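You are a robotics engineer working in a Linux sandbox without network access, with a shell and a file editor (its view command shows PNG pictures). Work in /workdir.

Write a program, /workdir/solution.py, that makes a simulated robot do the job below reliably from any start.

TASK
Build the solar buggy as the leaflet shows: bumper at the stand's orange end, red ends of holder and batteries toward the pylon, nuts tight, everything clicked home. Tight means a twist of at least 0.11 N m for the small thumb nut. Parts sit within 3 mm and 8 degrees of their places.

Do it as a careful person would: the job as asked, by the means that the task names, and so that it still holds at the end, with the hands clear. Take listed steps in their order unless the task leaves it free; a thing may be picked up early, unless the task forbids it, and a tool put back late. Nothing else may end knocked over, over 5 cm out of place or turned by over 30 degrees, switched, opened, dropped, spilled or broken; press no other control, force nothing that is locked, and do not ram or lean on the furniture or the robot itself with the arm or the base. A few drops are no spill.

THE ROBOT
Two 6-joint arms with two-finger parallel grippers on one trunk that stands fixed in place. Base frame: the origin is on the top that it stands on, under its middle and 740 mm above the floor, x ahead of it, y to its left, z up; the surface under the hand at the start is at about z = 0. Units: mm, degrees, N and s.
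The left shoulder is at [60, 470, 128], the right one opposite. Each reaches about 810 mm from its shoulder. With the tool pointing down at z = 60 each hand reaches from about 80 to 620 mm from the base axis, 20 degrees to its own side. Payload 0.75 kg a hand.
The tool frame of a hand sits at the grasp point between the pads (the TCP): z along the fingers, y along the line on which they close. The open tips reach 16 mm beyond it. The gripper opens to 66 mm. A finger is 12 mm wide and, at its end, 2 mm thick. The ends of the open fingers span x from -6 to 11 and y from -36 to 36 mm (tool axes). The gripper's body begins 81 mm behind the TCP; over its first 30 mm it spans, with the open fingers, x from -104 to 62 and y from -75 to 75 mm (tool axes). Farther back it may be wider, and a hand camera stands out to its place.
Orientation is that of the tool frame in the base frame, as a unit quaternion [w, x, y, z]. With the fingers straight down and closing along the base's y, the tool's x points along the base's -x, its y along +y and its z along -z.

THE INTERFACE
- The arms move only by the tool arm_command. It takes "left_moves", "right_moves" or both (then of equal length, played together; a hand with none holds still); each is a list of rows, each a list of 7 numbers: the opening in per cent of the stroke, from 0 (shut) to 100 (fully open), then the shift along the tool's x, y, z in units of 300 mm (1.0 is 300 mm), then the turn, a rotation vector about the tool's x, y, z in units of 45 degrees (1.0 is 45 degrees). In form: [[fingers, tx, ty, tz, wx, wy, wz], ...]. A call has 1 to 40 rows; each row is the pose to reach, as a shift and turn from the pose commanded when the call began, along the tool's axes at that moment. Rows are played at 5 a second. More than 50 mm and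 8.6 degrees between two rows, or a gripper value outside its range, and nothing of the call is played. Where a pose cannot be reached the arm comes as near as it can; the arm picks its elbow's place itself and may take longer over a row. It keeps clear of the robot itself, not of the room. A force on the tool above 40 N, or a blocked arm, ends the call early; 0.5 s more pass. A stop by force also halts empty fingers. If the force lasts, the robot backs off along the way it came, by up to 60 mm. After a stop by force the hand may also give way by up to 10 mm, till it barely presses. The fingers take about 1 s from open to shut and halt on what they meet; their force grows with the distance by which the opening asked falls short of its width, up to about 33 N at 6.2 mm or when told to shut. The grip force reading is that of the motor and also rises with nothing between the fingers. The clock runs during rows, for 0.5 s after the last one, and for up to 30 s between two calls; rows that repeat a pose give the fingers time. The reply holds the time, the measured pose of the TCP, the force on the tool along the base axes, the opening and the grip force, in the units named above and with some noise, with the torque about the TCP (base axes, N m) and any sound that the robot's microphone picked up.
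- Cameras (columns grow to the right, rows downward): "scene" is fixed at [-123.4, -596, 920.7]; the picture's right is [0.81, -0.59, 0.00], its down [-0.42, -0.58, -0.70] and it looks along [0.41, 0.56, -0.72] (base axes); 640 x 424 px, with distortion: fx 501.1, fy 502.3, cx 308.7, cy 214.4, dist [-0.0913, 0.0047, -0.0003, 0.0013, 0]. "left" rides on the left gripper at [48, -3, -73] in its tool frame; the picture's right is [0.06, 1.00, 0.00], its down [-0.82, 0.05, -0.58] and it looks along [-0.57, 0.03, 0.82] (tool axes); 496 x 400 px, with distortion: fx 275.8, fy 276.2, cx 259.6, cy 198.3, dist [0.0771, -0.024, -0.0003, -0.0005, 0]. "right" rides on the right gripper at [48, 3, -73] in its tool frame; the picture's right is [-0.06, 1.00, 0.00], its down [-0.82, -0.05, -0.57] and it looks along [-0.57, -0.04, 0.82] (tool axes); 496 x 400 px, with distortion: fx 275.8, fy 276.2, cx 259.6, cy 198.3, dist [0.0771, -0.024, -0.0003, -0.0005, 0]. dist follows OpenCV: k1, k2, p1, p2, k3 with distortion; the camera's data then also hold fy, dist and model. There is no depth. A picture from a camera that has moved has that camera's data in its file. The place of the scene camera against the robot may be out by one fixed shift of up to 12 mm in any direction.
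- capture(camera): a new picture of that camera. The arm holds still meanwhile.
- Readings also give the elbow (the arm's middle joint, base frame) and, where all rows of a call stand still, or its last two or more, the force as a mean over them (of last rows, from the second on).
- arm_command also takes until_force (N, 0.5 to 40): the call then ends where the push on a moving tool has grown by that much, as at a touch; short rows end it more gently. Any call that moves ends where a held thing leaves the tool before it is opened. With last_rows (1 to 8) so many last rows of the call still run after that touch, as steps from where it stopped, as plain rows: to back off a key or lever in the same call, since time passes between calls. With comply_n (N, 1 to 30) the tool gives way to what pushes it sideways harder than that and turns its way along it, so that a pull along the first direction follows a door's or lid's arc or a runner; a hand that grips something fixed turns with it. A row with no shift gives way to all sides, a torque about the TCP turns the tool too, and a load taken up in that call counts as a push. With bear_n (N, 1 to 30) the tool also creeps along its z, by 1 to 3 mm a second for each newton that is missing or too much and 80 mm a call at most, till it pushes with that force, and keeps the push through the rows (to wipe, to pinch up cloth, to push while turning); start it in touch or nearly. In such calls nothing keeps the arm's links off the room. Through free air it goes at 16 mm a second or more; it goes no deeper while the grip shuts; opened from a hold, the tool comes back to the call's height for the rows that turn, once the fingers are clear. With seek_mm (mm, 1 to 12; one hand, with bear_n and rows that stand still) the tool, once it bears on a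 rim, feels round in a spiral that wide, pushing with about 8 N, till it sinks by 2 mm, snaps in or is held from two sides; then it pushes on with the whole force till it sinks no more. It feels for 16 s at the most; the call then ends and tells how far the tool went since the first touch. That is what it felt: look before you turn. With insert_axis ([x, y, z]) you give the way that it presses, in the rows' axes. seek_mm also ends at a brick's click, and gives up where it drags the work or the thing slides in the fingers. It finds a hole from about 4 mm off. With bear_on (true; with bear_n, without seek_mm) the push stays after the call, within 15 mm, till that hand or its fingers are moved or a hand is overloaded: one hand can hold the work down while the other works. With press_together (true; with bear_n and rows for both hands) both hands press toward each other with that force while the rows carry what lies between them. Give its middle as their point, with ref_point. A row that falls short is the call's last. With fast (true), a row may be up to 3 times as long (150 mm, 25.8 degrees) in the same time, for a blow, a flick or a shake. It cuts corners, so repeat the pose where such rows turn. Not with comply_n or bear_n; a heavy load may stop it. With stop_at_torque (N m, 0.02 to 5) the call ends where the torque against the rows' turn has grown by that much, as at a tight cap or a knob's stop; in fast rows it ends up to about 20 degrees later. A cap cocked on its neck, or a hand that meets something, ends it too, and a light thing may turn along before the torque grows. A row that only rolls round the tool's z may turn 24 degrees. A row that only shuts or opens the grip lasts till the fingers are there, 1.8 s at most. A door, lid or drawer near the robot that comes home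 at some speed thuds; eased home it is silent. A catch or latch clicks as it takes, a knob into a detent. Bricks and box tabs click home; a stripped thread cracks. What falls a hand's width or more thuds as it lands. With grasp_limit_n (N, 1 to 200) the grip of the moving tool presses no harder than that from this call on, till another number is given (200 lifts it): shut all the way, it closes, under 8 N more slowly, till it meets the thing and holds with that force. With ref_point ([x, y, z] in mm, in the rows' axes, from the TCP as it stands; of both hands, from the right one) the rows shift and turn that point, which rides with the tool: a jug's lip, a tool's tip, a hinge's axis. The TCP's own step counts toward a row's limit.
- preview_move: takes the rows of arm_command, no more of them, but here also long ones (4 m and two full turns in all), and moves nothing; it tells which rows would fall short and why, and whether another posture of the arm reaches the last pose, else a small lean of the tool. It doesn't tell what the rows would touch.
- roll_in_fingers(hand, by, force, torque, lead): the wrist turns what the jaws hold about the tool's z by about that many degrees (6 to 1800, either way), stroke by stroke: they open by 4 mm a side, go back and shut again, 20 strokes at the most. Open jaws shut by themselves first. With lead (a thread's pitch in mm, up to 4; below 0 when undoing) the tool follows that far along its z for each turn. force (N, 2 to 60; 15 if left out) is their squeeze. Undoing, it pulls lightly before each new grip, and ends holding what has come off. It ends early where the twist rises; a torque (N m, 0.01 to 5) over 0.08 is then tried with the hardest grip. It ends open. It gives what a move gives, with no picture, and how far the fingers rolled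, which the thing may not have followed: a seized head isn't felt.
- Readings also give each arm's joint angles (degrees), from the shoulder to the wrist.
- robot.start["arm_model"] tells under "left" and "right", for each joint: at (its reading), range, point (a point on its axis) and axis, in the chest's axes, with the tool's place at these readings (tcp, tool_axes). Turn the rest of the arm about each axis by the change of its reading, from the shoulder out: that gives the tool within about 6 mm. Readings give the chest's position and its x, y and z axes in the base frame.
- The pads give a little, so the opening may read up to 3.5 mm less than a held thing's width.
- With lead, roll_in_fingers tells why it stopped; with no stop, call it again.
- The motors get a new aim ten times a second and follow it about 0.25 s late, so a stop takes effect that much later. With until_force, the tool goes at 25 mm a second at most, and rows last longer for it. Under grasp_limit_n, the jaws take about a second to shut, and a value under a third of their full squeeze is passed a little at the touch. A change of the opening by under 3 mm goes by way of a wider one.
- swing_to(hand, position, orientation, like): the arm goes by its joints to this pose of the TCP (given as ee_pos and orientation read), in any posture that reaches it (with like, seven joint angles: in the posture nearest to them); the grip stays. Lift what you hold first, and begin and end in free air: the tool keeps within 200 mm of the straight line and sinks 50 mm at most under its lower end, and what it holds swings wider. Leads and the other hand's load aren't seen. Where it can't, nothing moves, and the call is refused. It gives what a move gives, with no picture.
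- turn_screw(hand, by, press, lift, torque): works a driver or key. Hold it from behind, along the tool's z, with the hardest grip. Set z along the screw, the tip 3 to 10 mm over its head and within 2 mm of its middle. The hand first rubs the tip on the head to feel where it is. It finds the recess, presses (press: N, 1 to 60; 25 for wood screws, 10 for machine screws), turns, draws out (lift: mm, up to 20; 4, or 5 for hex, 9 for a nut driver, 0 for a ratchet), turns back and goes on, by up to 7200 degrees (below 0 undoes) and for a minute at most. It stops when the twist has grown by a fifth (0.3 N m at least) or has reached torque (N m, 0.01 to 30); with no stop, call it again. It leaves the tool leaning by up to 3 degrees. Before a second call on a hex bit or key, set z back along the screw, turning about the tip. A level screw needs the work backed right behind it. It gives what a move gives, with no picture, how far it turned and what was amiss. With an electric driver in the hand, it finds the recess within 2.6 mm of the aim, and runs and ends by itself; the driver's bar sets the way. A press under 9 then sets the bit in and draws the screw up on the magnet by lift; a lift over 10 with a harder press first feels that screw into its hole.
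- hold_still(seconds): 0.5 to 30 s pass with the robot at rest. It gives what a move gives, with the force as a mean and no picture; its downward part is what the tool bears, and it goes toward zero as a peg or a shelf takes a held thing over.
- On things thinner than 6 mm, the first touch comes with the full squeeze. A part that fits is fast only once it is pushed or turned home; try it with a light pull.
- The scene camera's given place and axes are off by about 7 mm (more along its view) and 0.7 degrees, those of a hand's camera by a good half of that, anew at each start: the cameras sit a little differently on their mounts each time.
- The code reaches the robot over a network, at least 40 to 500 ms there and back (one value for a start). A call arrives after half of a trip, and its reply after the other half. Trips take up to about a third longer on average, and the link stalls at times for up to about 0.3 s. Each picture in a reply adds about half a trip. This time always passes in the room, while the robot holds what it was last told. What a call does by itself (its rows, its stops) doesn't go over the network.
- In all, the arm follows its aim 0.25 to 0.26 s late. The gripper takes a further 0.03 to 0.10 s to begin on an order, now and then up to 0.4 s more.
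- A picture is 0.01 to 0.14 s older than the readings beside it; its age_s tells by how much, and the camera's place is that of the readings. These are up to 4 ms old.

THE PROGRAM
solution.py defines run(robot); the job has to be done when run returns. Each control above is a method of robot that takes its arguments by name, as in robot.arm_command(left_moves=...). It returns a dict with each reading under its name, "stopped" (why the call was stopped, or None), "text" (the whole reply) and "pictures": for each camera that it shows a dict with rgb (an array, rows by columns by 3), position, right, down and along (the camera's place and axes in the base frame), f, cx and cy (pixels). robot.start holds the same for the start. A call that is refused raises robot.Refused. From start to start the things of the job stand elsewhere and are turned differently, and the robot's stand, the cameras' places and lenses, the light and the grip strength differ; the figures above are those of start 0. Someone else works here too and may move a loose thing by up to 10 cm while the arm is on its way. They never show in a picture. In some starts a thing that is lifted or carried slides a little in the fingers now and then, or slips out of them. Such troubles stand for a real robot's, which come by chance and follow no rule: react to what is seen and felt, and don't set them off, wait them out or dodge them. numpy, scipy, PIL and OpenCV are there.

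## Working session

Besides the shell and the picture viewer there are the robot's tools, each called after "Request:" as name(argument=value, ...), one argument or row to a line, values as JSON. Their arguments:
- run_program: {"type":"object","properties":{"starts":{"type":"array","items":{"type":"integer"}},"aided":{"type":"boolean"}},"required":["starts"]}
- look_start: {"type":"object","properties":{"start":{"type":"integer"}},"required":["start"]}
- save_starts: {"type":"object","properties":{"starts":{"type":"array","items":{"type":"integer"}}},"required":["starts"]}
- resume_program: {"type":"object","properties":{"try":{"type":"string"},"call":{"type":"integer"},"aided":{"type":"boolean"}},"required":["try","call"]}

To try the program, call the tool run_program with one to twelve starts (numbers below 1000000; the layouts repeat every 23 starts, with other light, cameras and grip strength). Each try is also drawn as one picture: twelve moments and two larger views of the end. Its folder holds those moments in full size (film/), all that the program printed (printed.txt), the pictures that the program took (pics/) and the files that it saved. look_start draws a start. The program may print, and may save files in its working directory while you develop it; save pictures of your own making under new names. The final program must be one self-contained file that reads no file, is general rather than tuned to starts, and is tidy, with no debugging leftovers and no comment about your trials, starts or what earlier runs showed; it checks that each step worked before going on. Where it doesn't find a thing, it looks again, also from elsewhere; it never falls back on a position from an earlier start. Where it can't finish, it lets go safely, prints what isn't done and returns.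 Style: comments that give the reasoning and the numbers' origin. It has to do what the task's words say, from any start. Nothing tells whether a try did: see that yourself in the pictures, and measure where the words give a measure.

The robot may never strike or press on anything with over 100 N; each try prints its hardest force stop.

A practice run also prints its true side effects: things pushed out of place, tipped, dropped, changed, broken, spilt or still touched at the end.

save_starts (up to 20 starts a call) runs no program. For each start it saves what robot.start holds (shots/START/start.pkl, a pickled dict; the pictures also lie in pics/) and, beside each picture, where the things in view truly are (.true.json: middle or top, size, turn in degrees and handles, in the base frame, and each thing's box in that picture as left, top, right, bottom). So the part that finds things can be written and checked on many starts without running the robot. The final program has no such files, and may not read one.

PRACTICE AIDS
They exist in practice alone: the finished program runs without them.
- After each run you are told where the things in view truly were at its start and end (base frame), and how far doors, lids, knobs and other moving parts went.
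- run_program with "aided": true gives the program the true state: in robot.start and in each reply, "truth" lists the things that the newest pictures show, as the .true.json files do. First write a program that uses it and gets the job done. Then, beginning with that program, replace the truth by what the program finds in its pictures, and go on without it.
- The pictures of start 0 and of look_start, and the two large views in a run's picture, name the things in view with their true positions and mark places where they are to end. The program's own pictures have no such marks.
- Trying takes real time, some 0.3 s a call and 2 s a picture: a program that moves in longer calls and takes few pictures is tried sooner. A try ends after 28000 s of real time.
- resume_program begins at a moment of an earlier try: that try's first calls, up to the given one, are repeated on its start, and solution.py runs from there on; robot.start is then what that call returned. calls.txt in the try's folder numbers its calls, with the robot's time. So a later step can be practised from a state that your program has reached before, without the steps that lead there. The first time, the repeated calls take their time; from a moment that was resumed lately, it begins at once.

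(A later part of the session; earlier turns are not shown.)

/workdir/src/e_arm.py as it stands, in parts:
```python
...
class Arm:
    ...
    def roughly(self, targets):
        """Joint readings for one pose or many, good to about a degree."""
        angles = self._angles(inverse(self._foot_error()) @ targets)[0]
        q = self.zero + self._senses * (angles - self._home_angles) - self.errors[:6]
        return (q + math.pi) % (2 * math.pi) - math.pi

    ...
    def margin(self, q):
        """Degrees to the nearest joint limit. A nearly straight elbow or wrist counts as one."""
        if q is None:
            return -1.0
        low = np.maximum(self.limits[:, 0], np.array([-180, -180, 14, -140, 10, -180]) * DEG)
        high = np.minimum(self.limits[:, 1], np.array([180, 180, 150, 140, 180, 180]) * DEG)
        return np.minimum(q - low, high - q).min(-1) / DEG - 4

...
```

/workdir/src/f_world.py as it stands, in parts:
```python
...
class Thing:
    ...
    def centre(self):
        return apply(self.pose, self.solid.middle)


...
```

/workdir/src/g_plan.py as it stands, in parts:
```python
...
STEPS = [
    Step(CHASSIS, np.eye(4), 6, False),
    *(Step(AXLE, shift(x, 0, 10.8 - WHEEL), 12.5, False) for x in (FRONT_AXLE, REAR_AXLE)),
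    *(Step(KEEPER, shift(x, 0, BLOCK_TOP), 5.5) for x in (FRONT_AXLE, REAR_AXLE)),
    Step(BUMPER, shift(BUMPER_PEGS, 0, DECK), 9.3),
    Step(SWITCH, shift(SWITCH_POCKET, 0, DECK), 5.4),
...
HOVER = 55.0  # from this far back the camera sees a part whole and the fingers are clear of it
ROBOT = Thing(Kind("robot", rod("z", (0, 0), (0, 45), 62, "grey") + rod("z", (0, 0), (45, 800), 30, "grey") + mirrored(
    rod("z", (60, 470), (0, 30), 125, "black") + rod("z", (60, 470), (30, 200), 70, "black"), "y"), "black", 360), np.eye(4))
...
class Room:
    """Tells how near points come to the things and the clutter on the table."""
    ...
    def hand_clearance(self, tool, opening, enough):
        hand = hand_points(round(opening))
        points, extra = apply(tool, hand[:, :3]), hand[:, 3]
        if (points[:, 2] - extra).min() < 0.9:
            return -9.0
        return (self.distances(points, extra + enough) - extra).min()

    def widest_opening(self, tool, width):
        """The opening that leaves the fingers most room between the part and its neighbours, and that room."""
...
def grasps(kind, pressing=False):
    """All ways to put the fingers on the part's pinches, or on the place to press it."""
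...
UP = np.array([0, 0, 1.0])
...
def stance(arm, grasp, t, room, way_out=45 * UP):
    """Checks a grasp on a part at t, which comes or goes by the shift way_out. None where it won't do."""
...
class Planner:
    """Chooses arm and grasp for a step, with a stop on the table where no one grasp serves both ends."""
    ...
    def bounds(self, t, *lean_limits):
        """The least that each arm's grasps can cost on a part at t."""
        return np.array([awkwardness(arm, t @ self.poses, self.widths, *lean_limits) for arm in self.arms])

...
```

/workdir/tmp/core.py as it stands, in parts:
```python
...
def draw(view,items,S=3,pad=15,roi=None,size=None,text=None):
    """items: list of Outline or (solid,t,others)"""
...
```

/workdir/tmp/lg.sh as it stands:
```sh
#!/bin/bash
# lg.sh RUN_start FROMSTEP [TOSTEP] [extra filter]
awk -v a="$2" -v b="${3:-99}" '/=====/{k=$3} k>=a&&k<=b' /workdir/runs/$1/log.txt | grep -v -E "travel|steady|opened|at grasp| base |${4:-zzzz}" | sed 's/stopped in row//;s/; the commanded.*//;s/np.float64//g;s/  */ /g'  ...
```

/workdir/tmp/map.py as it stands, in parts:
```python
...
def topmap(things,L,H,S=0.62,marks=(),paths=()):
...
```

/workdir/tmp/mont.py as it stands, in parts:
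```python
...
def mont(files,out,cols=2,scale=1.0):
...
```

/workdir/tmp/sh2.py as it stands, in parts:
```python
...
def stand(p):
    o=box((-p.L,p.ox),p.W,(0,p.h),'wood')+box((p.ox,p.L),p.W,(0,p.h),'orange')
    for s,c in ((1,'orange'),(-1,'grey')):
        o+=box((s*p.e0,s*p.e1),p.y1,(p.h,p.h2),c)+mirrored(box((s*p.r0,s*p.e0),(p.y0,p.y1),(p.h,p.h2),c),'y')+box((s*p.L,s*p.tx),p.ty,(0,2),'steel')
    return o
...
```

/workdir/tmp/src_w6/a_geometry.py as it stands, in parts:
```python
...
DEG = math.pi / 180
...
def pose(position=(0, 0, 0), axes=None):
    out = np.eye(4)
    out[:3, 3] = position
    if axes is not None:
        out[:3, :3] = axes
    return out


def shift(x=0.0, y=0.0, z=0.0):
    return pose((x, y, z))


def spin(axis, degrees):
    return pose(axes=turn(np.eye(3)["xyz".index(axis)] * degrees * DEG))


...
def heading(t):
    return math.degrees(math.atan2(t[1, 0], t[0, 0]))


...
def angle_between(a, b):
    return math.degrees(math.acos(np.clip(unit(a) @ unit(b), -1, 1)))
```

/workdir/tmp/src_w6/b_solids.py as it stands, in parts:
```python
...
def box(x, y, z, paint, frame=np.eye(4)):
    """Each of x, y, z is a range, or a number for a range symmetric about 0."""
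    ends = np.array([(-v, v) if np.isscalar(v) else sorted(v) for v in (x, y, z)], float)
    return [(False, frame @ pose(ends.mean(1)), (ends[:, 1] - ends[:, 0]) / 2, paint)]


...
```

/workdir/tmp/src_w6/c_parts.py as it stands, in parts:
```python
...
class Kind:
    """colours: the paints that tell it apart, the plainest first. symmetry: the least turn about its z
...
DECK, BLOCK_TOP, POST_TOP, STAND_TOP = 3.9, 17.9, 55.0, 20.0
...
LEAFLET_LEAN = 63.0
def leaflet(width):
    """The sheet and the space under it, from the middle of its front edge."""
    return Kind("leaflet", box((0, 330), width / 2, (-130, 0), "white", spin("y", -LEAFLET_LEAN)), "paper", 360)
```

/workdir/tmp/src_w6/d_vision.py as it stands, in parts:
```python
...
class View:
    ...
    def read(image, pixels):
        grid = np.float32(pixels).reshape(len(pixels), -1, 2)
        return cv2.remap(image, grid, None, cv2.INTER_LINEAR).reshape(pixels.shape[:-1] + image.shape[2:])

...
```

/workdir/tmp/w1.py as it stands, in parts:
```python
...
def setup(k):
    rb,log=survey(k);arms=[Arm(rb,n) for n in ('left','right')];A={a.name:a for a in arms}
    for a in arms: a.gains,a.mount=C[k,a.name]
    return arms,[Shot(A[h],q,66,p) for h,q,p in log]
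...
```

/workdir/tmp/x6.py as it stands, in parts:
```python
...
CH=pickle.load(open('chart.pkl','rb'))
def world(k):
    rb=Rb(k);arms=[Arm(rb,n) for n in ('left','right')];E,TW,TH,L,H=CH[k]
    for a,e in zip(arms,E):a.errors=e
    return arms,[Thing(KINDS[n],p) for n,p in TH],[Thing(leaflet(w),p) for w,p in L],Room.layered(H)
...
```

```bash
cd /workdir; W=150 tmp/lg.sh 028_start9 14 99 "nut |hover|shut" | tail -75
```

```text
541 in hand [0.88 0.88 0.88 0.87 0.88] 35 [-0.11 0. 0.01] [0.34 0.77 0. ]
546 put down [ 0. -1.11 -0.43]
561 in hand [0.87 0.87 0.87 0.88 0.87] 36 [0.32 0. 0.27] [-0.19 -0.89 0. ]
569 off [-0.44 -0.02 16.38] [-0.37 -0.31 -0.15]
570 in [-0.01 -0.18 7.35] [ 0.4 -1.9 2.6] 19.10 
571 moved [ 0.15 -0.08 4.55] [-1.1 2.2 6. ] 
580 stroke False 139.48 20.10 [ 0.8 0.25 -0.65]
587 stroke False 139.28 20.50 [0.88 0.62 0.62]
594 stroke False 139.50 20.50 [ 1.18 0.23 -1.48]
601 stroke False 139.41 19.80 [ 1.73 0.11 -0.55]
612 stroke False 139.59 19.80 [1.39 0.31 1. ]
618 stroke False 139.20 20.50 [ 2.02 -0.44 1.11]
624 stroke False 139.59 20.50 [ 1.81 0.32 -1. ]
631 ! 17 (left hand): the torque grew by the amount asked
631 stroke True 97.00 20.10 [1.28 0.49 0.33]
633 ! 4 (left hand): the torque grew by the amount asked
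633 tighten True 7.01 [ 3.1 -4.1 2.4]
637 ===== 15 pylon t 1412 real 230
637 plan pylon right True 2.89 [ 351.8 -243.92] 40 40 [10. 10.] [ 4.76 0. 68.27]
648 in hand [0.63 0.64 0.64 0.41 0.29] 137 [ 0.09 0.16 -0.11] [-1.1 0.19 -0.15]
655 off [-0.26 0.31 12.88] [-0.11 0.17 -0.09]
656 in [-0.51 0.05 5.71] [ 7.5 10.3 2. ] 27.10 
657 ! snap 12 (right hand): it sank and bears again, or is held from two sides
657 sought [ 0.47 0.12 -0.71] [-1.8 -3. 1.9] 27.10 snap
661 ===== 16 motor t 1463 real 272
661 plan motor right True 8.84 [ 412. -295.11] 31.80 31.80 [10. 10.] [ 5.8 0. 19.68]
671 in hand [0.64 0.64 0.65 0.65 0.65] 137 [-0.31 0. -0.02] [-0.17 0.87 0.31]
679 off [-0.68 -0.11 10.08] [ 0.07 -0.08 0.31]
680 in [-1.58 0.14 2.7 ] [ 6.9 11.5 2.1] 18.20 
681 moved [-2.02 0.02 2.16] [ 8.1 12.9 2.7] 
691 tips 7 [-1.66 -0.89 0.62] [-0.3 1.9 12.5] 
695 ===== 17 clip t 1534 real 322
695 plan clip right True 5.46 [ 338.34 -291.26] 39 39 [10. 10.] [ 5.28 0. 22.22]
708 in hand [0.79 0.8 0.79 0.96 0.8 ] 20 [-1.06 0. -0.42] [ -0.04 -12.6 -0.19]
719 off [ 0.01 -1.15 8.78] [-0.13 0.32 -0.03]
721 off [-0.1 -0.26 11.4 ] [ 0.25 -0.04 0.05]
722 in [0.48 1.37 3.15] [2.1 1.9 7.8] 26.40 
723 moved [1.12 2.33 3.33] [ 0.9 -0.2 8.5] 
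724 pressed [1.43 2.25 3.01] [ 2.4 1. 23. ] 26.40 
733 ! snap 
737 ===== 18 propeller t 1629 real 392
737 plan propeller right False 13.32 [ 297.27 -433.2 ] 33 33 [0. 0.] [ 3.18 1.69 24.4 ]
750 in hand [0.7 0.69 0.7 0.5 0.65] 229 [0.08 0.07 0.21] [ 0.17 0.48 -4.63]
756 put down [ 2.16 0.66 -0.81]
759 plan propeller left True 2.57 [168.63 -18.02] 33 33 [10. 87.09] [-2.84 5.34 23.56]
772 in hand [0.32 0.46 0.53 0.22 0.41] 221 [ 1.95 -0.29 -0.15] [-1.9 2.2 -5.44]
779 off [ 0.1 11.21 0.09] [-0.12 -0.21 -0.08]
780 in [-0.01 0.52 -0.31] [-3.3 3. 3.7] 19.80 
781 ! snap 
781 pressed [-0.87 -2.28 -0.1 ] [-2.8 11.2 7.3] 19.80 snap
```

View /workdir/runs/028_start9/film.png

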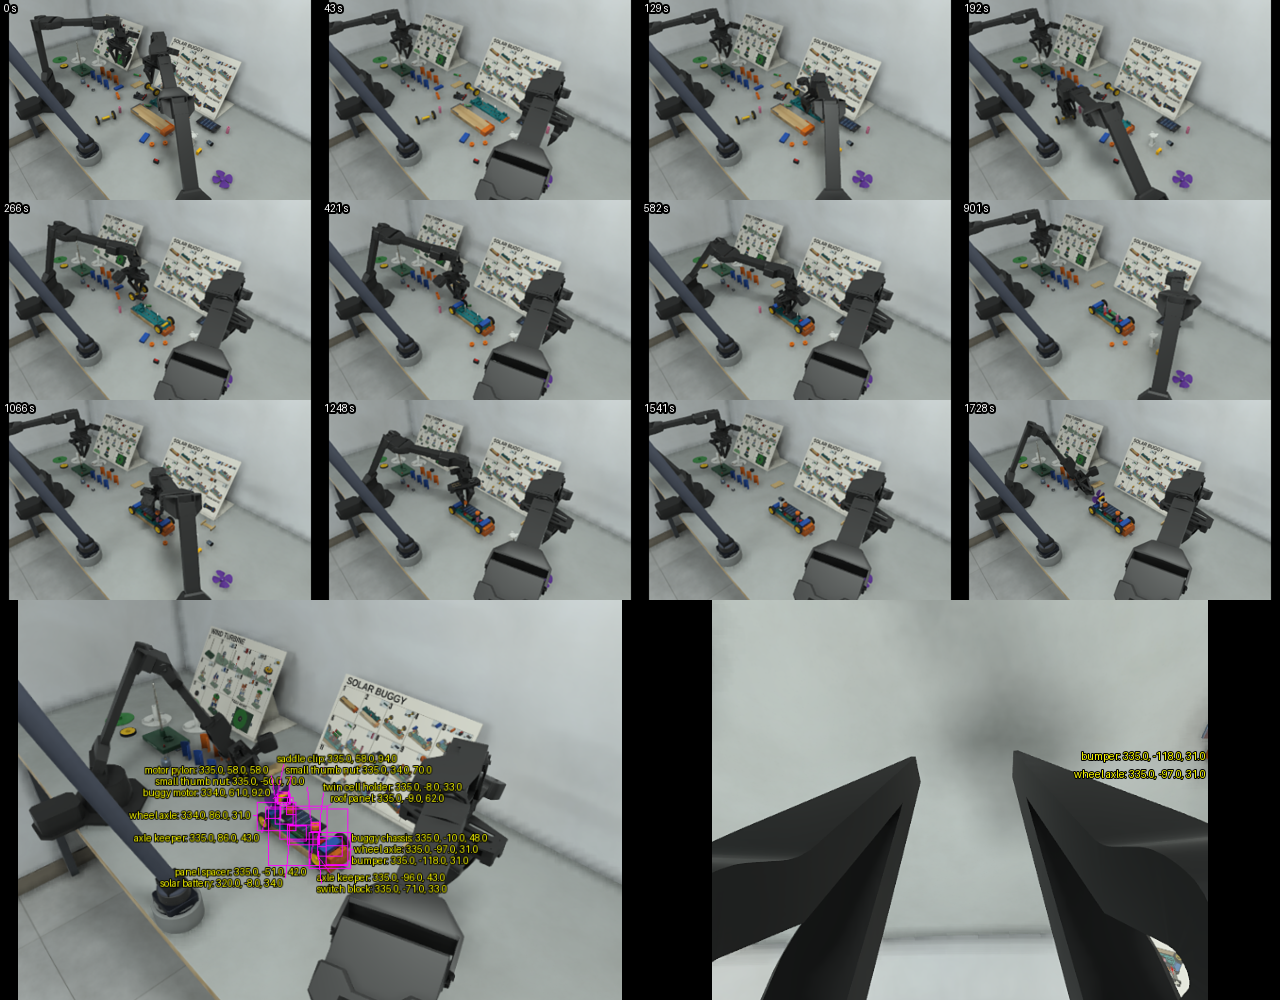

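```bash
cd /workdir/tmp; export OMP_NUM_THREADS=1; cat x3.py | head -30; cat > m2.py <<'E'
from map import *
ims=[]
bad={4:[(675,192)],7:[(647,344)],17:['bumper','pylon'],11:['bumper','pylon'],14:[(433,374)],10:['propeller'],13:['propeller'],1:[(665,308)]}
for k,ms in bad.items():
    arms,things,L,_=world(k)
    marks=[m for m in ms if not isinstance(m,str)]+[t.centre()[:2] for t in things if t.kind.name in ms]
    im=topmap(things,L,CH[k][4],0.42,marks);cv2.putText(im,str(k),(3,16),0,0.6,(0,0,255),2);ims.append(im)
mont(ims,'m.png',3)
E
python3 m2.py
```

```text
from w1 import *
def chart(k,log=print):
    arms,shots=setup(k);t0=time.time()
    known=[find_landmark(shots,kind) for kind in (STAND,CHASSIS)]
    adjust(arms,shots,6);resight(shots,known,known,3);adjust(arms,shots)
    L=find_leaflets(shots);txt=''
    for kind in PARTS[1:]:
        c=find(shots,kind,known+L,kind.rests[:1])
        txt+=f' {kind.name[:3]} '+','.join(f'{100*l:.0f}' for l,t in c[:kind.count])+'|'+','.join(f'{100*l:.0f}' for l,t in c[kind.count:][:1])
        new=[t for l,t in c[:kind.count] if l>.3];known+=new
        resight(shots,new,known+L,4);adjust(arms,shots,3)
    resight(shots,known,known+L,2);adjust(arms,shots)
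    L=find_leaflets(shots);H=clutter(shots,known+L)
    bad=''
    for t in truth(k):
        kind,T=truepose(t);c=[x for x in known if x.kind is kind]
        e=min(([np.linalg.norm((x.pose-T)[:2,3]),np.linalg.norm(twist_between(T,kind.nearest_twin(x.pose,T))[3:])/DEG] for x in c),default=[99,99])
        if e[0]>12 or e[1]>6: bad+=f' {kind.name}:{e[0]:.0f}/{e[1]:.0f}'
    log(k,round(time.time()-t0),txt,'L',[(round(l.pose[0,3]),round(l.pose[1,3]),round(heading(l.pose)),round(2*l.solid.high[1])) for l in L],'BAD'+bad if bad else '')
    return arms,shots,known,L,H
def job(k):
    arms,shots,known,L,H=chart(k)
    return [a.errors for a in arms],[s.twist for s in shots],[(t.kind.name,t.pose) for t in known],[(2*l.solid.high[1],l.pose) for l in L],H
if __name__=='__main__':
    ks=list(map(int,sys.argv[1:])) or range(20)
    old=pickle.load(open('chart.pkl','rb')) if os.path.exists('chart.pkl') else {}
    old.update(zip(ks,multiprocessing.Pool(2).map(job,ks,1)));pickle.dump(old,open('chart.pkl','wb'))
```

View /workdir/tmp/m.png

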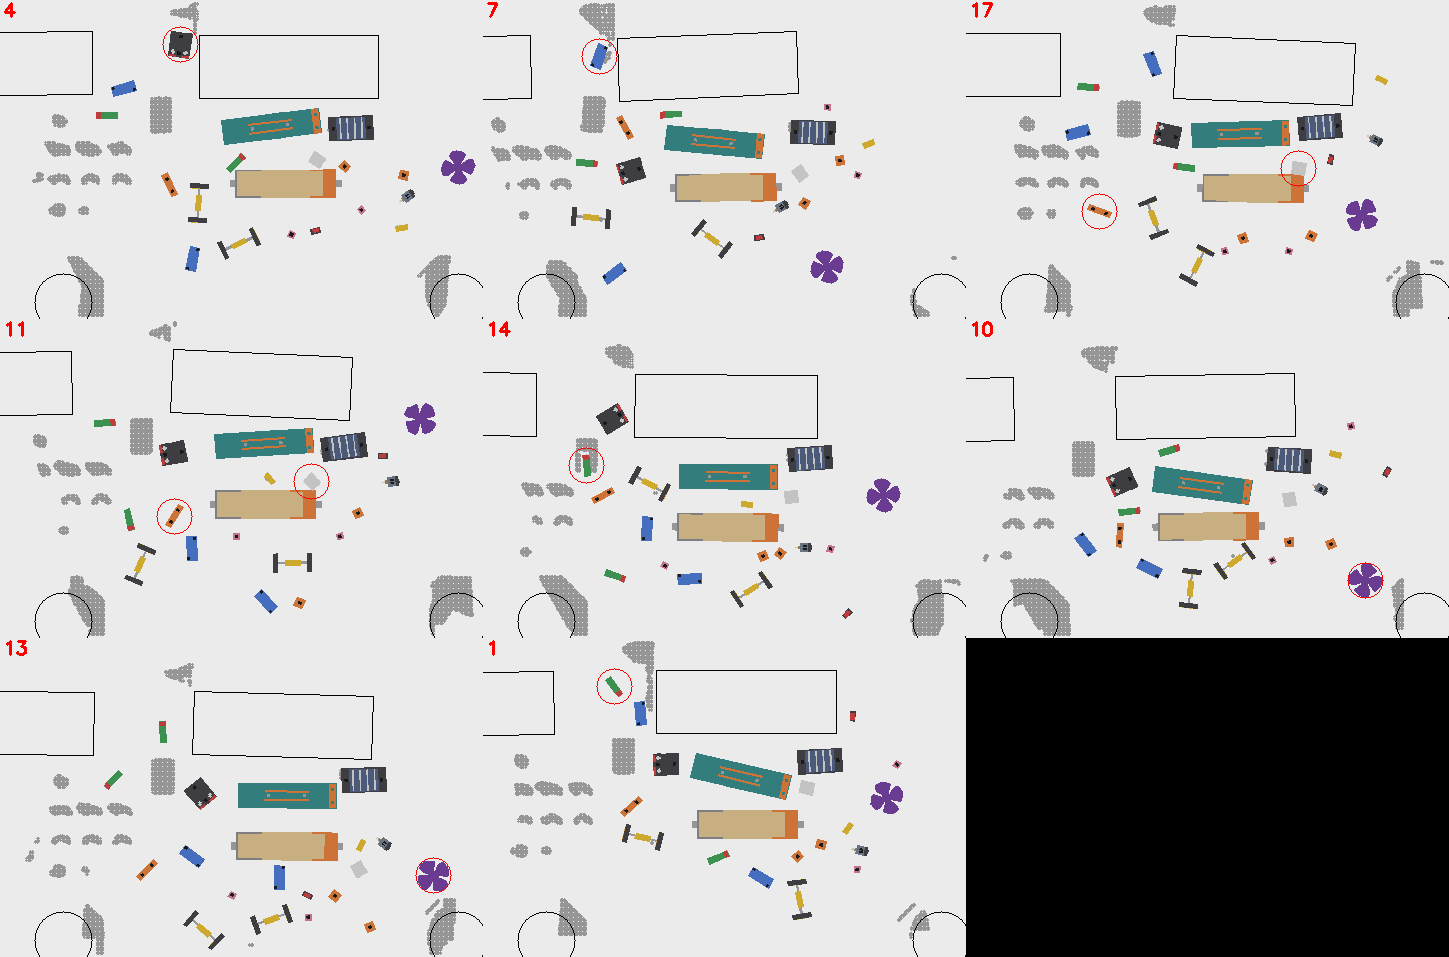

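```bash
cd /workdir/tmp; export OMP_NUM_THREADS=1; cat w1.py | head -30; cat > m3.py <<'E'
from map import *
ims=[]
for k,idx in ((4,(4,5,6)),(7,(4,5,6)),(14,(0,4,6))):
    arms,shots=setup(k)
    for a,e in zip(arms,CH[k][0]):a.errors=e
    for i in idx: ims.append(draw(shots[i].view,[],roi=(0,0,496,330),S=0.95,text=f'{k}/{i}'))
mont(ims,'m.png',3)
E
python3 m3.py
```

```text
from data import *
C=pickle.load(open('cams.pkl','rb'))
def setup(k):
    rb,log=survey(k);arms=[Arm(rb,n) for n in ('left','right')];A={a.name:a for a in arms}
    for a in arms: a.gains,a.mount=C[k,a.name]
    return arms,[Shot(A[h],q,66,p) for h,q,p in log]
if __name__=='__main__':
  for k in map(int,sys.argv[1:]):
    arms,shots=setup(k);t0=time.time();ims=[]
    for i,s in enumerate(shots):
        items=[];txt=''
        for kind in (STAND,CHASSIS):
            for g in guesses(s,kind):
                if g[0][0]<.45: continue
                cam=s.camera();f=max((fit_from_afar(s.view,kind.solid,inverse(cam)@t,spread(10,3),12) for o,t in g),key=lambda f:f.quality)
                W=cam@f.pose;items.append((kind.solid,f.pose));txt+=f' {g[0][0]:.2f}/{f.quality:.2f}/{f.runs}'
                print(i,kind.name,round(g[0][0],2),round(f.quality,2),f.runs,W[:3,3],round(heading(W)))
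        ims.append(draw(s.view,items,.75,roi=(0,0,496,400),text=f'{i}'+txt))
    print(time.time()-t0);mont(ims,'m.png',5)
def restore(k):
    arms,shots=setup(k);E,TW,TH,SG=pickle.load(open('cal.pkl','rb'))[k]
    for a,e in zip(arms,E):a.errors=e
    for s,t in zip(shots,TW):s.twist=t
    return arms,shots,[Thing(KINDS[n],p) for n,p in TH],SG
```

View /workdir/tmp/m.png

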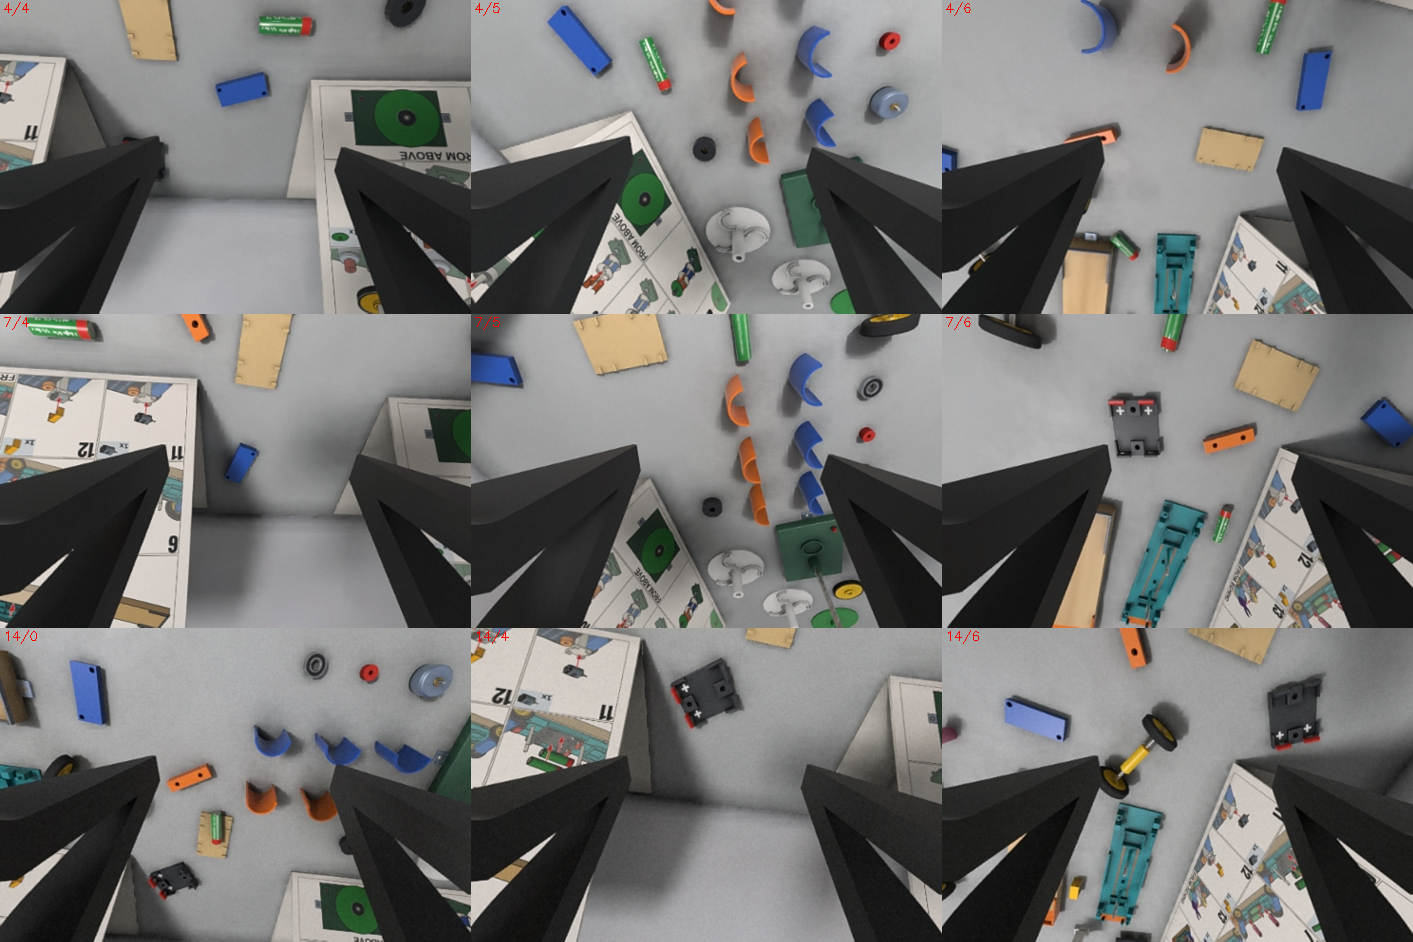

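```bash
cd /workdir; cat > tmp/ed.py <<'E'
import os;os.chdir('/workdir')
def sub(f,a,b,cnt=1):
    s=open(f).read();assert s.count(a)>=1,(f,a);open(f,'w').write(s.replace(a,b) if cnt==0 else s.replace(a,b,cnt))
def between(f,a,b,new):
    s=open(f).read();i=s.index(a);j=s.index(b,i) if b else len(s);open(f,'w').write(s[:i]+new+s[j:])
A,B,C,D,E,F,G,H,I=['src/'+n+'.py' for n in 'a_geometry b_solids c_parts d_vision e_arm f_world g_plan h_table i_build'.split()]
E
cd tmp; python3 - <<'E'
from ed import *
between(C,'def leaflet(width)',None,'''def leaflet(width):
    """The leaning sheet, its foot plate and room for a prop between them, from the middle of its front edge."""
    lean = spin("y", -LEAFLET_LEAN)
    return Kind("leaflet", box((0, 330), width / 2, (-8, 0), "white", lean) + box((0, 190), width / 2, (0, 3), "white")
                + box((0, 330), width / 2 - 70, (-130, -8), "white", lean), "paper", 360)
''')
E
export OMP_NUM_THREADS=1; cat > x8.py <<'E'
from x6 import *
for k,name in ((10,'propeller'),(13,'propeller'),(4,'holder'),(7,'keeper')):
    arms,things,L,H=world(k);stand=things[0];frame=stand.pose@shift(z=STAND_TOP)
    if k==10: print([np.degrees(a.limits).round().tolist() for a in arms][0])
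    i=[s.kind.name for s in STEPS].index(name);step=STEPS[i]
    th=max([t for t in things if t.kind.name==name],key=lambda t:t.pose[0,3])
    room=Room([stand,ROBOT]+L+[t for t in things[1:] if t is not th],H);P=Planner(arms,step,frame,room)
    a=int(name=='propeller');arm=arms[a];tools=th.pose@P.poses
    m=np.minimum(*(arm.margin(arm.roughly(tools@shift(z=-b))) for b in (0,HOVER)));B=P.bounds(th.pose)[a]
    print(k,name,th.pose[:2,3].round(),round(heading(th.pose)),'finite',np.isfinite(B).sum())
    for j in (np.argsort(-m)[:4] if a else np.argsort(B)[:12]):
        t=tools[j];g=P.grasps[j]
        print('  w',g.width,'lean',round(angle_between(t[:3,2],-UP)),'m',m[j].round(),(arm.roughly(t)/DEG).round(),(arm.roughly(t@shift(z=-HOVER))/DEG).round(),g.fits,np.round(room.widest_opening(t,g.width),1),round(room.hand_clearance(t@shift(z=-HOVER),g.width+4,9),1),round(room.hand_clearance(shift(z=45)@t,g.width+4,9),1),round(arm.margin(arm.roughly(shift(z=45)@t))),bool(stance(arm,g,th.pose,room)))
E
python3 x8.py
```

```text
[[-175.0, 175.0], [-104.0, 70.0], [2.0, 178.0], [-175.0, 175.0], [-105.0, 126.0], [-175.0, 175.0]]
10 propeller [ 159. -330.] 31 finite 0
  w 21 lean 10 m -1.0 [ 56. -11. 147.  -3.  56.  -1.] [ 56. -17. 140.  -3.  69.  -1.] True [33.  4.] 9.0 9.0 4 False
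  w 21 lean 10 m -7.0 [ 42. -17. 153.  10.  50.  66.] [ 39. -26. 146.   8.  65.  67.] True [33.  4.] 9.0 9.0 -2 False
  w 21 lean 10 m -7.0 [  44.  -18.  153.   10.   50. -112.] [  41.  -27.  146.    8.   65. -111.] True [33.  4.] 9.0 9.0 -2 False
  w 21 lean 0 m -7.0 [ 55. -19. 153.  -3.  48.  -2.] [ 55. -28. 147.  -3.  63.  -2.] True [33.  4.] 9.0 9.0 -2 False
13 propeller [ 215. -411.] 79 finite 0
  w 21 lean 10 m -2.0 [ 20. -12. 148.   3.  53.   2.] [ 20. -19. 141.   3.  67.   2.] True [33.  4.] 9.0 9.0 2 False
  w 21 lean 10 m -6.0 [  20.  -14.  149.    3.   54. -177.] [  20.  -21.  142.    3.   68. -177.] True [21. -9.] 1.0 -8.6 -6 False
  w 21 lean 10 m -8.0 [ 34. -19. 154. -10.  47. -64.] [ 37. -28. 148.  -8.  63. -65.] True [33.  4.] 9.0 9.0 -3 False
  w 21 lean 10 m -8.0 [ 32. -20. 154. -11.  48. 114.] [ 35. -29. 148.  -8.  63. 113.] True [33.  4.] 9.0 9.0 -3 False
4 holder [675. 192.] -8 finite 10
  w 50 lean 20 m 8.0 [  27.   58.   38.   -6.   67. -158.] [  27.   50.   44.   -6.   70. -158.] True [50. -9.] -6.4 -8.5 9 False
  w 15 lean 20 m 8.0 [  27.   58.   38.   -6.   68. -158.] [  27.   50.   44.   -6.   70. -158.] False [15. -9.] -6.4 -8.6 9 False
  w 15 lean 20 m 8.0 [  27.   58.   37.   -6.   68. -158.] [  27.   50.   44.   -6.   70. -158.] False [15. -9.] -7.2 -8.4 8 False
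  w 50 lean 20 m 5.0 [26. 61. 32. -6. 71. 21.] [27. 52. 39. -6. 72. 22.] True [50. -9.] -8.4 -7.8 3 False
  w 15 lean 20 m 5.0 [26. 61. 31. -6. 71. 21.] [27. 52. 39. -6. 73. 22.] False [15. -9.] -8.5 -7.8 1 False
  w 15 lean 20 m 5.0 [26. 61. 31. -6. 71. 21.] [27. 52. 39. -6. 73. 22.] False [15. -9.] -7.7 -7.0 1 False
  w 15 lean 30 m 17.0 [  28.   49.   58.  -13.   48. -152.] [  29.   40.   66.  -13.   49. -151.] False [15. -9.] 9.0 -8.2 17 False
  w 15 lean 30 m 15.0 [ 28.  51.  55. -12.  49.  27.] [ 29.  41.  63. -13.  51.  28.] False [15. -9.] 9.0 -8.8 18 False
  w 15 lean 30 m 6.0 [  27.   60.   38.  -10.   57. -156.] [  27.   48.   50.  -11.   56. -154.] False [15. -9.] -8.6 -8.7 8 False
  w 15 lean 30 m 4.0 [ 26.  62.  32. -10.  60.  23.] [ 27.  50.  46. -10.  58.  25.] False [15. -9.] -8.2 -8.4 4 False
  w 59 lean 160 m -40.0 [  31.  103.   11. -157.  123. -102.] [  32.  106.   11. -157.  126. -102.] True [59. -9.] -9.0 -9.0 -34 False
  w 59 lean 160 m -40.0 [  31.  103.   11. -157.  123. -102.] [  32.  106.   11. -157.  126. -102.] True [59. -9.] -9.0 -9.0 -34 False
7 keeper [647. 344.] 71 finite 6
  w 24 lean 10 m 15.0 [ 11.  51.  49.   5.  69. -10.] [ 11.  46.  48.   5.  75. -10.] True [24. -9.] -8.7 -8.1 16 False
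  w 24 lean 10 m 15.0 [ 11.  51.  49.   5.  69. -10.] [ 11.  46.  48.   5.  75. -10.] True [24. -9.] -8.7 -7.6 16 False
  w 24 lean 20 m 23.0 [ 10.  43.  66.   7.  50. -12.] [ 10.  36.  70.   7.  54. -12.] True [24. -9.] -1.1 -8.7 26 False
  w 24 lean 10 m 2.0 [ 11.  49.  53.   5.  67. 169.] [ 11.  44.  52.   5.  73. 169.] True [24. -9.] -8.5 -8.4 1 False
  w 24 lean 10 m 2.0 [ 11.  49.  53.   5.  67. 169.] [ 11.  44.  52.   5.  73. 169.] True [24. -9.] -8.7 -8.8 1 False
  w 24 lean 20 m 4.0 [ 10.  42.  69.   7.  49. 167.] [ 10.  34.  72.   7.  53. 167.] True [24. -9.] 3.1 -8.4 3 False
  w 56 lean 140 m -40.0 [ -1. 103.  11. 139. 120.  85.] [ -3. 106.  11. 137. 124.  85.] True [56. -9.] -9.0 -9.0 -34 False
  w 56 lean 140 m -40.0 [ -1. 103.  11. 139. 120.  85.] [ -4. 106.  11. 137. 124.  85.] True [56. -9.] -9.0 -9.0 -34 False
  w 56 lean 140 m -40.0 [ -1. 103.  11. 139. 120.  85.] [ -4. 106.  11. 137. 124.  85.] True [56. -9.] -9.0 -9.0 -34 False
  w 56 lean 140 m -40.0 [ -1. 103.  11. 139. 120. -95.] [ -4. 106.  11. 138. 124. -95.] True [56. -9.] -9.0 -9.0 -33 False
  w 56 lean 140 m -40.0 [ -1. 103.  11. 139. 120. -95.] [ -4. 106.  11. 138. 124. -95.] True [56. -9.] -9.0 -9.0 -34 False
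  w 56 lean 140 m -40.0 [ -1. 103.  11. 139. 120. -95.] [ -4. 106.  11. 137. 124. -95.] True [56. -9.] -9.0 -9.0 -34 False
```

```bash
cd /workdir/tmp; grep -n "\.key\|\.symmetry\|pale\|rests" ../src/*.py | cut -c1-170; cat data.py | head -40; W=170 ./lg.sh 026_start8 15 99 | tail -32
```

```text
../src/b_solids.py:14:    "cell": (75, 90, 120), "grey": (125, 125, 130), "brass": (150, 125, 75), "pale": (180, 180, 180),
../src/c_parts.py:15:        self.pose, self.key, self.symmetry = t, key, symmetry
../src/c_parts.py:24:        self.pieces, self.symmetry = pieces, symmetry
../src/c_parts.py:25:        self.rests = [Rest(shift(z=raised), colours.split()[0], symmetry)]
../src/c_parts.py:30:        """Adds the rests that a dropped part can come to: the hull's stable faces toward these directions."""
../src/c_parts.py:39:            self.rests.append(Rest(shift(-x, -y, -face[3]) @ tipped, key or self.colours[0], self.symmetry if down[2] else 360))
../src/c_parts.py:113:    box(9.9, 11.9, (0, 9.6), "pale") + box(6.6, 7.7, (9.6, 57.7), "pale") + box(15.8, 14, (57.7, 60.3), "white")
../src/f_world.py:16:        self.rest = kind.rests[0] if rest == "upright" else rest
../src/f_world.py:120:    keyed = np.isfinite(depth) & (paint == PAINT_INDEX[rest.key])
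../src/f_world.py:146:            yaws = math.degrees(math.atan2(y, x)) + np.arange(0, rest.symmetry, 90 if kind is AXLE else 180)
../src/f_world.py:148:            yaws = np.arange(0, rest.symmetry or 1, 18)
../src/f_world.py:158:                drawn = np.isfinite(depth) & (paint == PAINT_INDEX[rest.key])
../src/f_world.py:224:        for options in guesses(shot, kind, kind.rests[0], shot.view.matches(kind.rests[0].key)):
../src/f_world.py:255:def find(shots, kind, known, rests, within=on_the_table):
../src/f_world.py:260:        for rest in rests:
../src/f_world.py:262:            for paint in (rest.key, "shaded black") if rest.key == "black" else (rest.key,):
../src/g_plan.py:308:        if rest is self.kind.rests[0]:
../src/h_table.py:70:                for likeness, thing in find(shots, kind, self.things(), kind.rests[:1])[:1]:
../src/h_table.py:154:            candidates = find(shots, kind, self.things(), kind.rests)
../src/h_table.py:155:            note("search", kind.name, [(round(l, 2), t.centre().round().tolist(), kind.rests.index(t.rest)) for l, t in candidates[:3]])  # dev
../src/i_build.py:88:        options, upright = [], step.kind.rests[0]
from core import *
def nominal(h):
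    s=1 if h=='left' else -1
    return pose([47.7,-2.85*s,-73.2],Rotation.from_matrix(np.array([[0.06*s,0.9982,0],[-0.8169,0.049*s,-0.5746],[-0.5736,0.0347*s,0.8184]]).T).as_matrix())
class Rb:
    def __init__(s,k): s.start=pickle.load(open(f'/workdir/shots/{k}/start.pkl','rb'))
def loadpic(f):
    p=json.load(open(f[:-4]+'.json'));p['rgb']=cv2.imread(f)[:,:,::-1].copy()
    for k in ('position','right','down','along'):p[k]=np.array(p[k])
    return p
def survey(k):
    rb=Rb(k)
    if k>=10: return rb,pickle.load(open(f'/workdir/runs/013_start{k}/log.pkl','rb'))[1]
    arms={n:Arm(rb,n) for n in ('left','right')};log=[]
    for f in sorted(glob.glob(f'/workdir/runs/012_start{k}/pics/*.png'))[3:]:
        h='left' if 'left' in f else 'right';p=loadpic(f)
        log.append((h,arms[h].solve(campose(p)@inverse(nominal(h))),p))
    return rb,log
def truth(k):
    out=[]
    for f in glob.glob(f'/workdir/shots/{k}/**/*.true.json',recursive=True):
        j=json.load(open(f))
        for t in (j if isinstance(j,list) else j.get('things',j)):
            if not any(o['name']==t['name'] and o['centre']==t['centre'] for o in out): out.append(t)
    return out
if __name__=='__main__':
    print(truth(0)[:3]);print([len(truth(k)) for k in range(20)])
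    ims=[]
    for k in range(0,20):
        rb,log=survey(k)
        best=[]
        for h,q,p in log:
            r=p['rgb'].astype(float);m=((r[...,2]>r[...,1]*1.5)&(r[...,0]>r[...,1]*1.25)&(r[...,2]>50)).astype(np.uint8)
            n,l,s,c=cv2.connectedComponentsWithStats(m)
            if n>1:
                i=1+s[1:,4].argmax();x,y,w,hh,a=s[i]
                if x>5 and y>5 and x+w<490 and y+hh<395: best.append((a,p['rgb'][max(0,y-8):y+hh+8,max(0,x-8):x+w+8]))
        best.sort(key=lambda b:-b[0]);im=best[0][1][::-1,::-1,::-1];s=300/max(im.shape);ims.append(cv2.resize(im,None,fx=s,fy=s,interpolation=cv2.INTER_CUBIC))
    mont(ims[:18],'m.png',6)
NAMES={'buggy chassis':'chassis','wheel axle':'axle','panel spacer':'spacer','roof panel':'panel','buggy motor':'motor','axle keeper':'keeper','bumper':'bumper','twin cell holder':'holder','solar battery':'battery','switch block':'switch','small thumb nut':'nut','motor pylon':'pylon','saddle clip':'clip'}
643 sought 14 [-0.83 0.12 2.87] [ 4. 6.8 10.1] 26.70 
644 moved -1.00 [-0.72 -0.4 2.7 ] [ 3.4 3.7 18.9] 
645 pressed 14 [ 0.1 -4.25 0.45] [ 1.9 -1.6 30.5] 26.70 
646 pressed 24 [ 0.34 -8.46 -2.35] [ 2.6 1.7 35.7] 26.70 
647 eased [ -1.84 -10.82 -16.78] 
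649 sought 20 [ 1.27 -10.85 -16.52] [ 2.7 0.5 14.8] 23.20 
650 moved -14.02 [ 1.2 -10.81 -16.37] [1.2 0.8 5.1] 
651 moved -13.87 [ 1.27 -10.8 -16.34] [ 0.8 -0.5 5.5] 
653 SLID [0.27] 138 [ 0.16 -0.47 0.76] [0.53 0.14 1.64]
657 off [ 0.01 0.11 10.72] [ 0.3 0.08 -0.16]
658 in [-0.42 0.77 3.79] [1.3 2.2 1.5] 23.20 
659 moved -1.00 [-0.37 1.01 1.85] [1.9 1.4 9.1] 
660 pressed 14 [ 0.56 -1.32 0.47] [ 0. -2.9 20.7] 23.20 
661 pressed 24 [ 2.23 -10.3 -8.01] [ -3.7 -14.8 24.1] 22.40 
662 eased [ -0.06 -9.68 -17.14] 
664 sought 20 [ 4.15 -9.69 -16.72] [-1.5 -5.9 8.4] 20.80 
665 moved -14.22 [ 2.95 -9.06 -16.16] [-3.7 -6.9 -1.8] 
666 moved -13.66 [ 2.1 -8.48 -15.96] [-2.9 -7. -1.4] 
668 TROUBLE the pylon has left the fingers [288.67 -39.82 111.28]
677 search pylon [((0.29), [125.0, 311.0, 13.0], 2)]
723 search pylon []
723 Traceback (most recent call last):
 File "solution.py", line 2139, in run
 b.perform(step);save(len(b.built))
 ~~~~~~~~~^^^^^^
 File "solution.py", line 2069, in perform
 self.search(step.kind, self.last_seen)
 ~~~~~~~~~~~^^^^^^^^^^^^^^^^^^^^^^^^^^^
 File "solution.py", line 1754, in search
 raise Lost("the %s is nowhere to be seen" % kind.name)
<run_path>.Lost: the pylon is nowhere to be seen
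```

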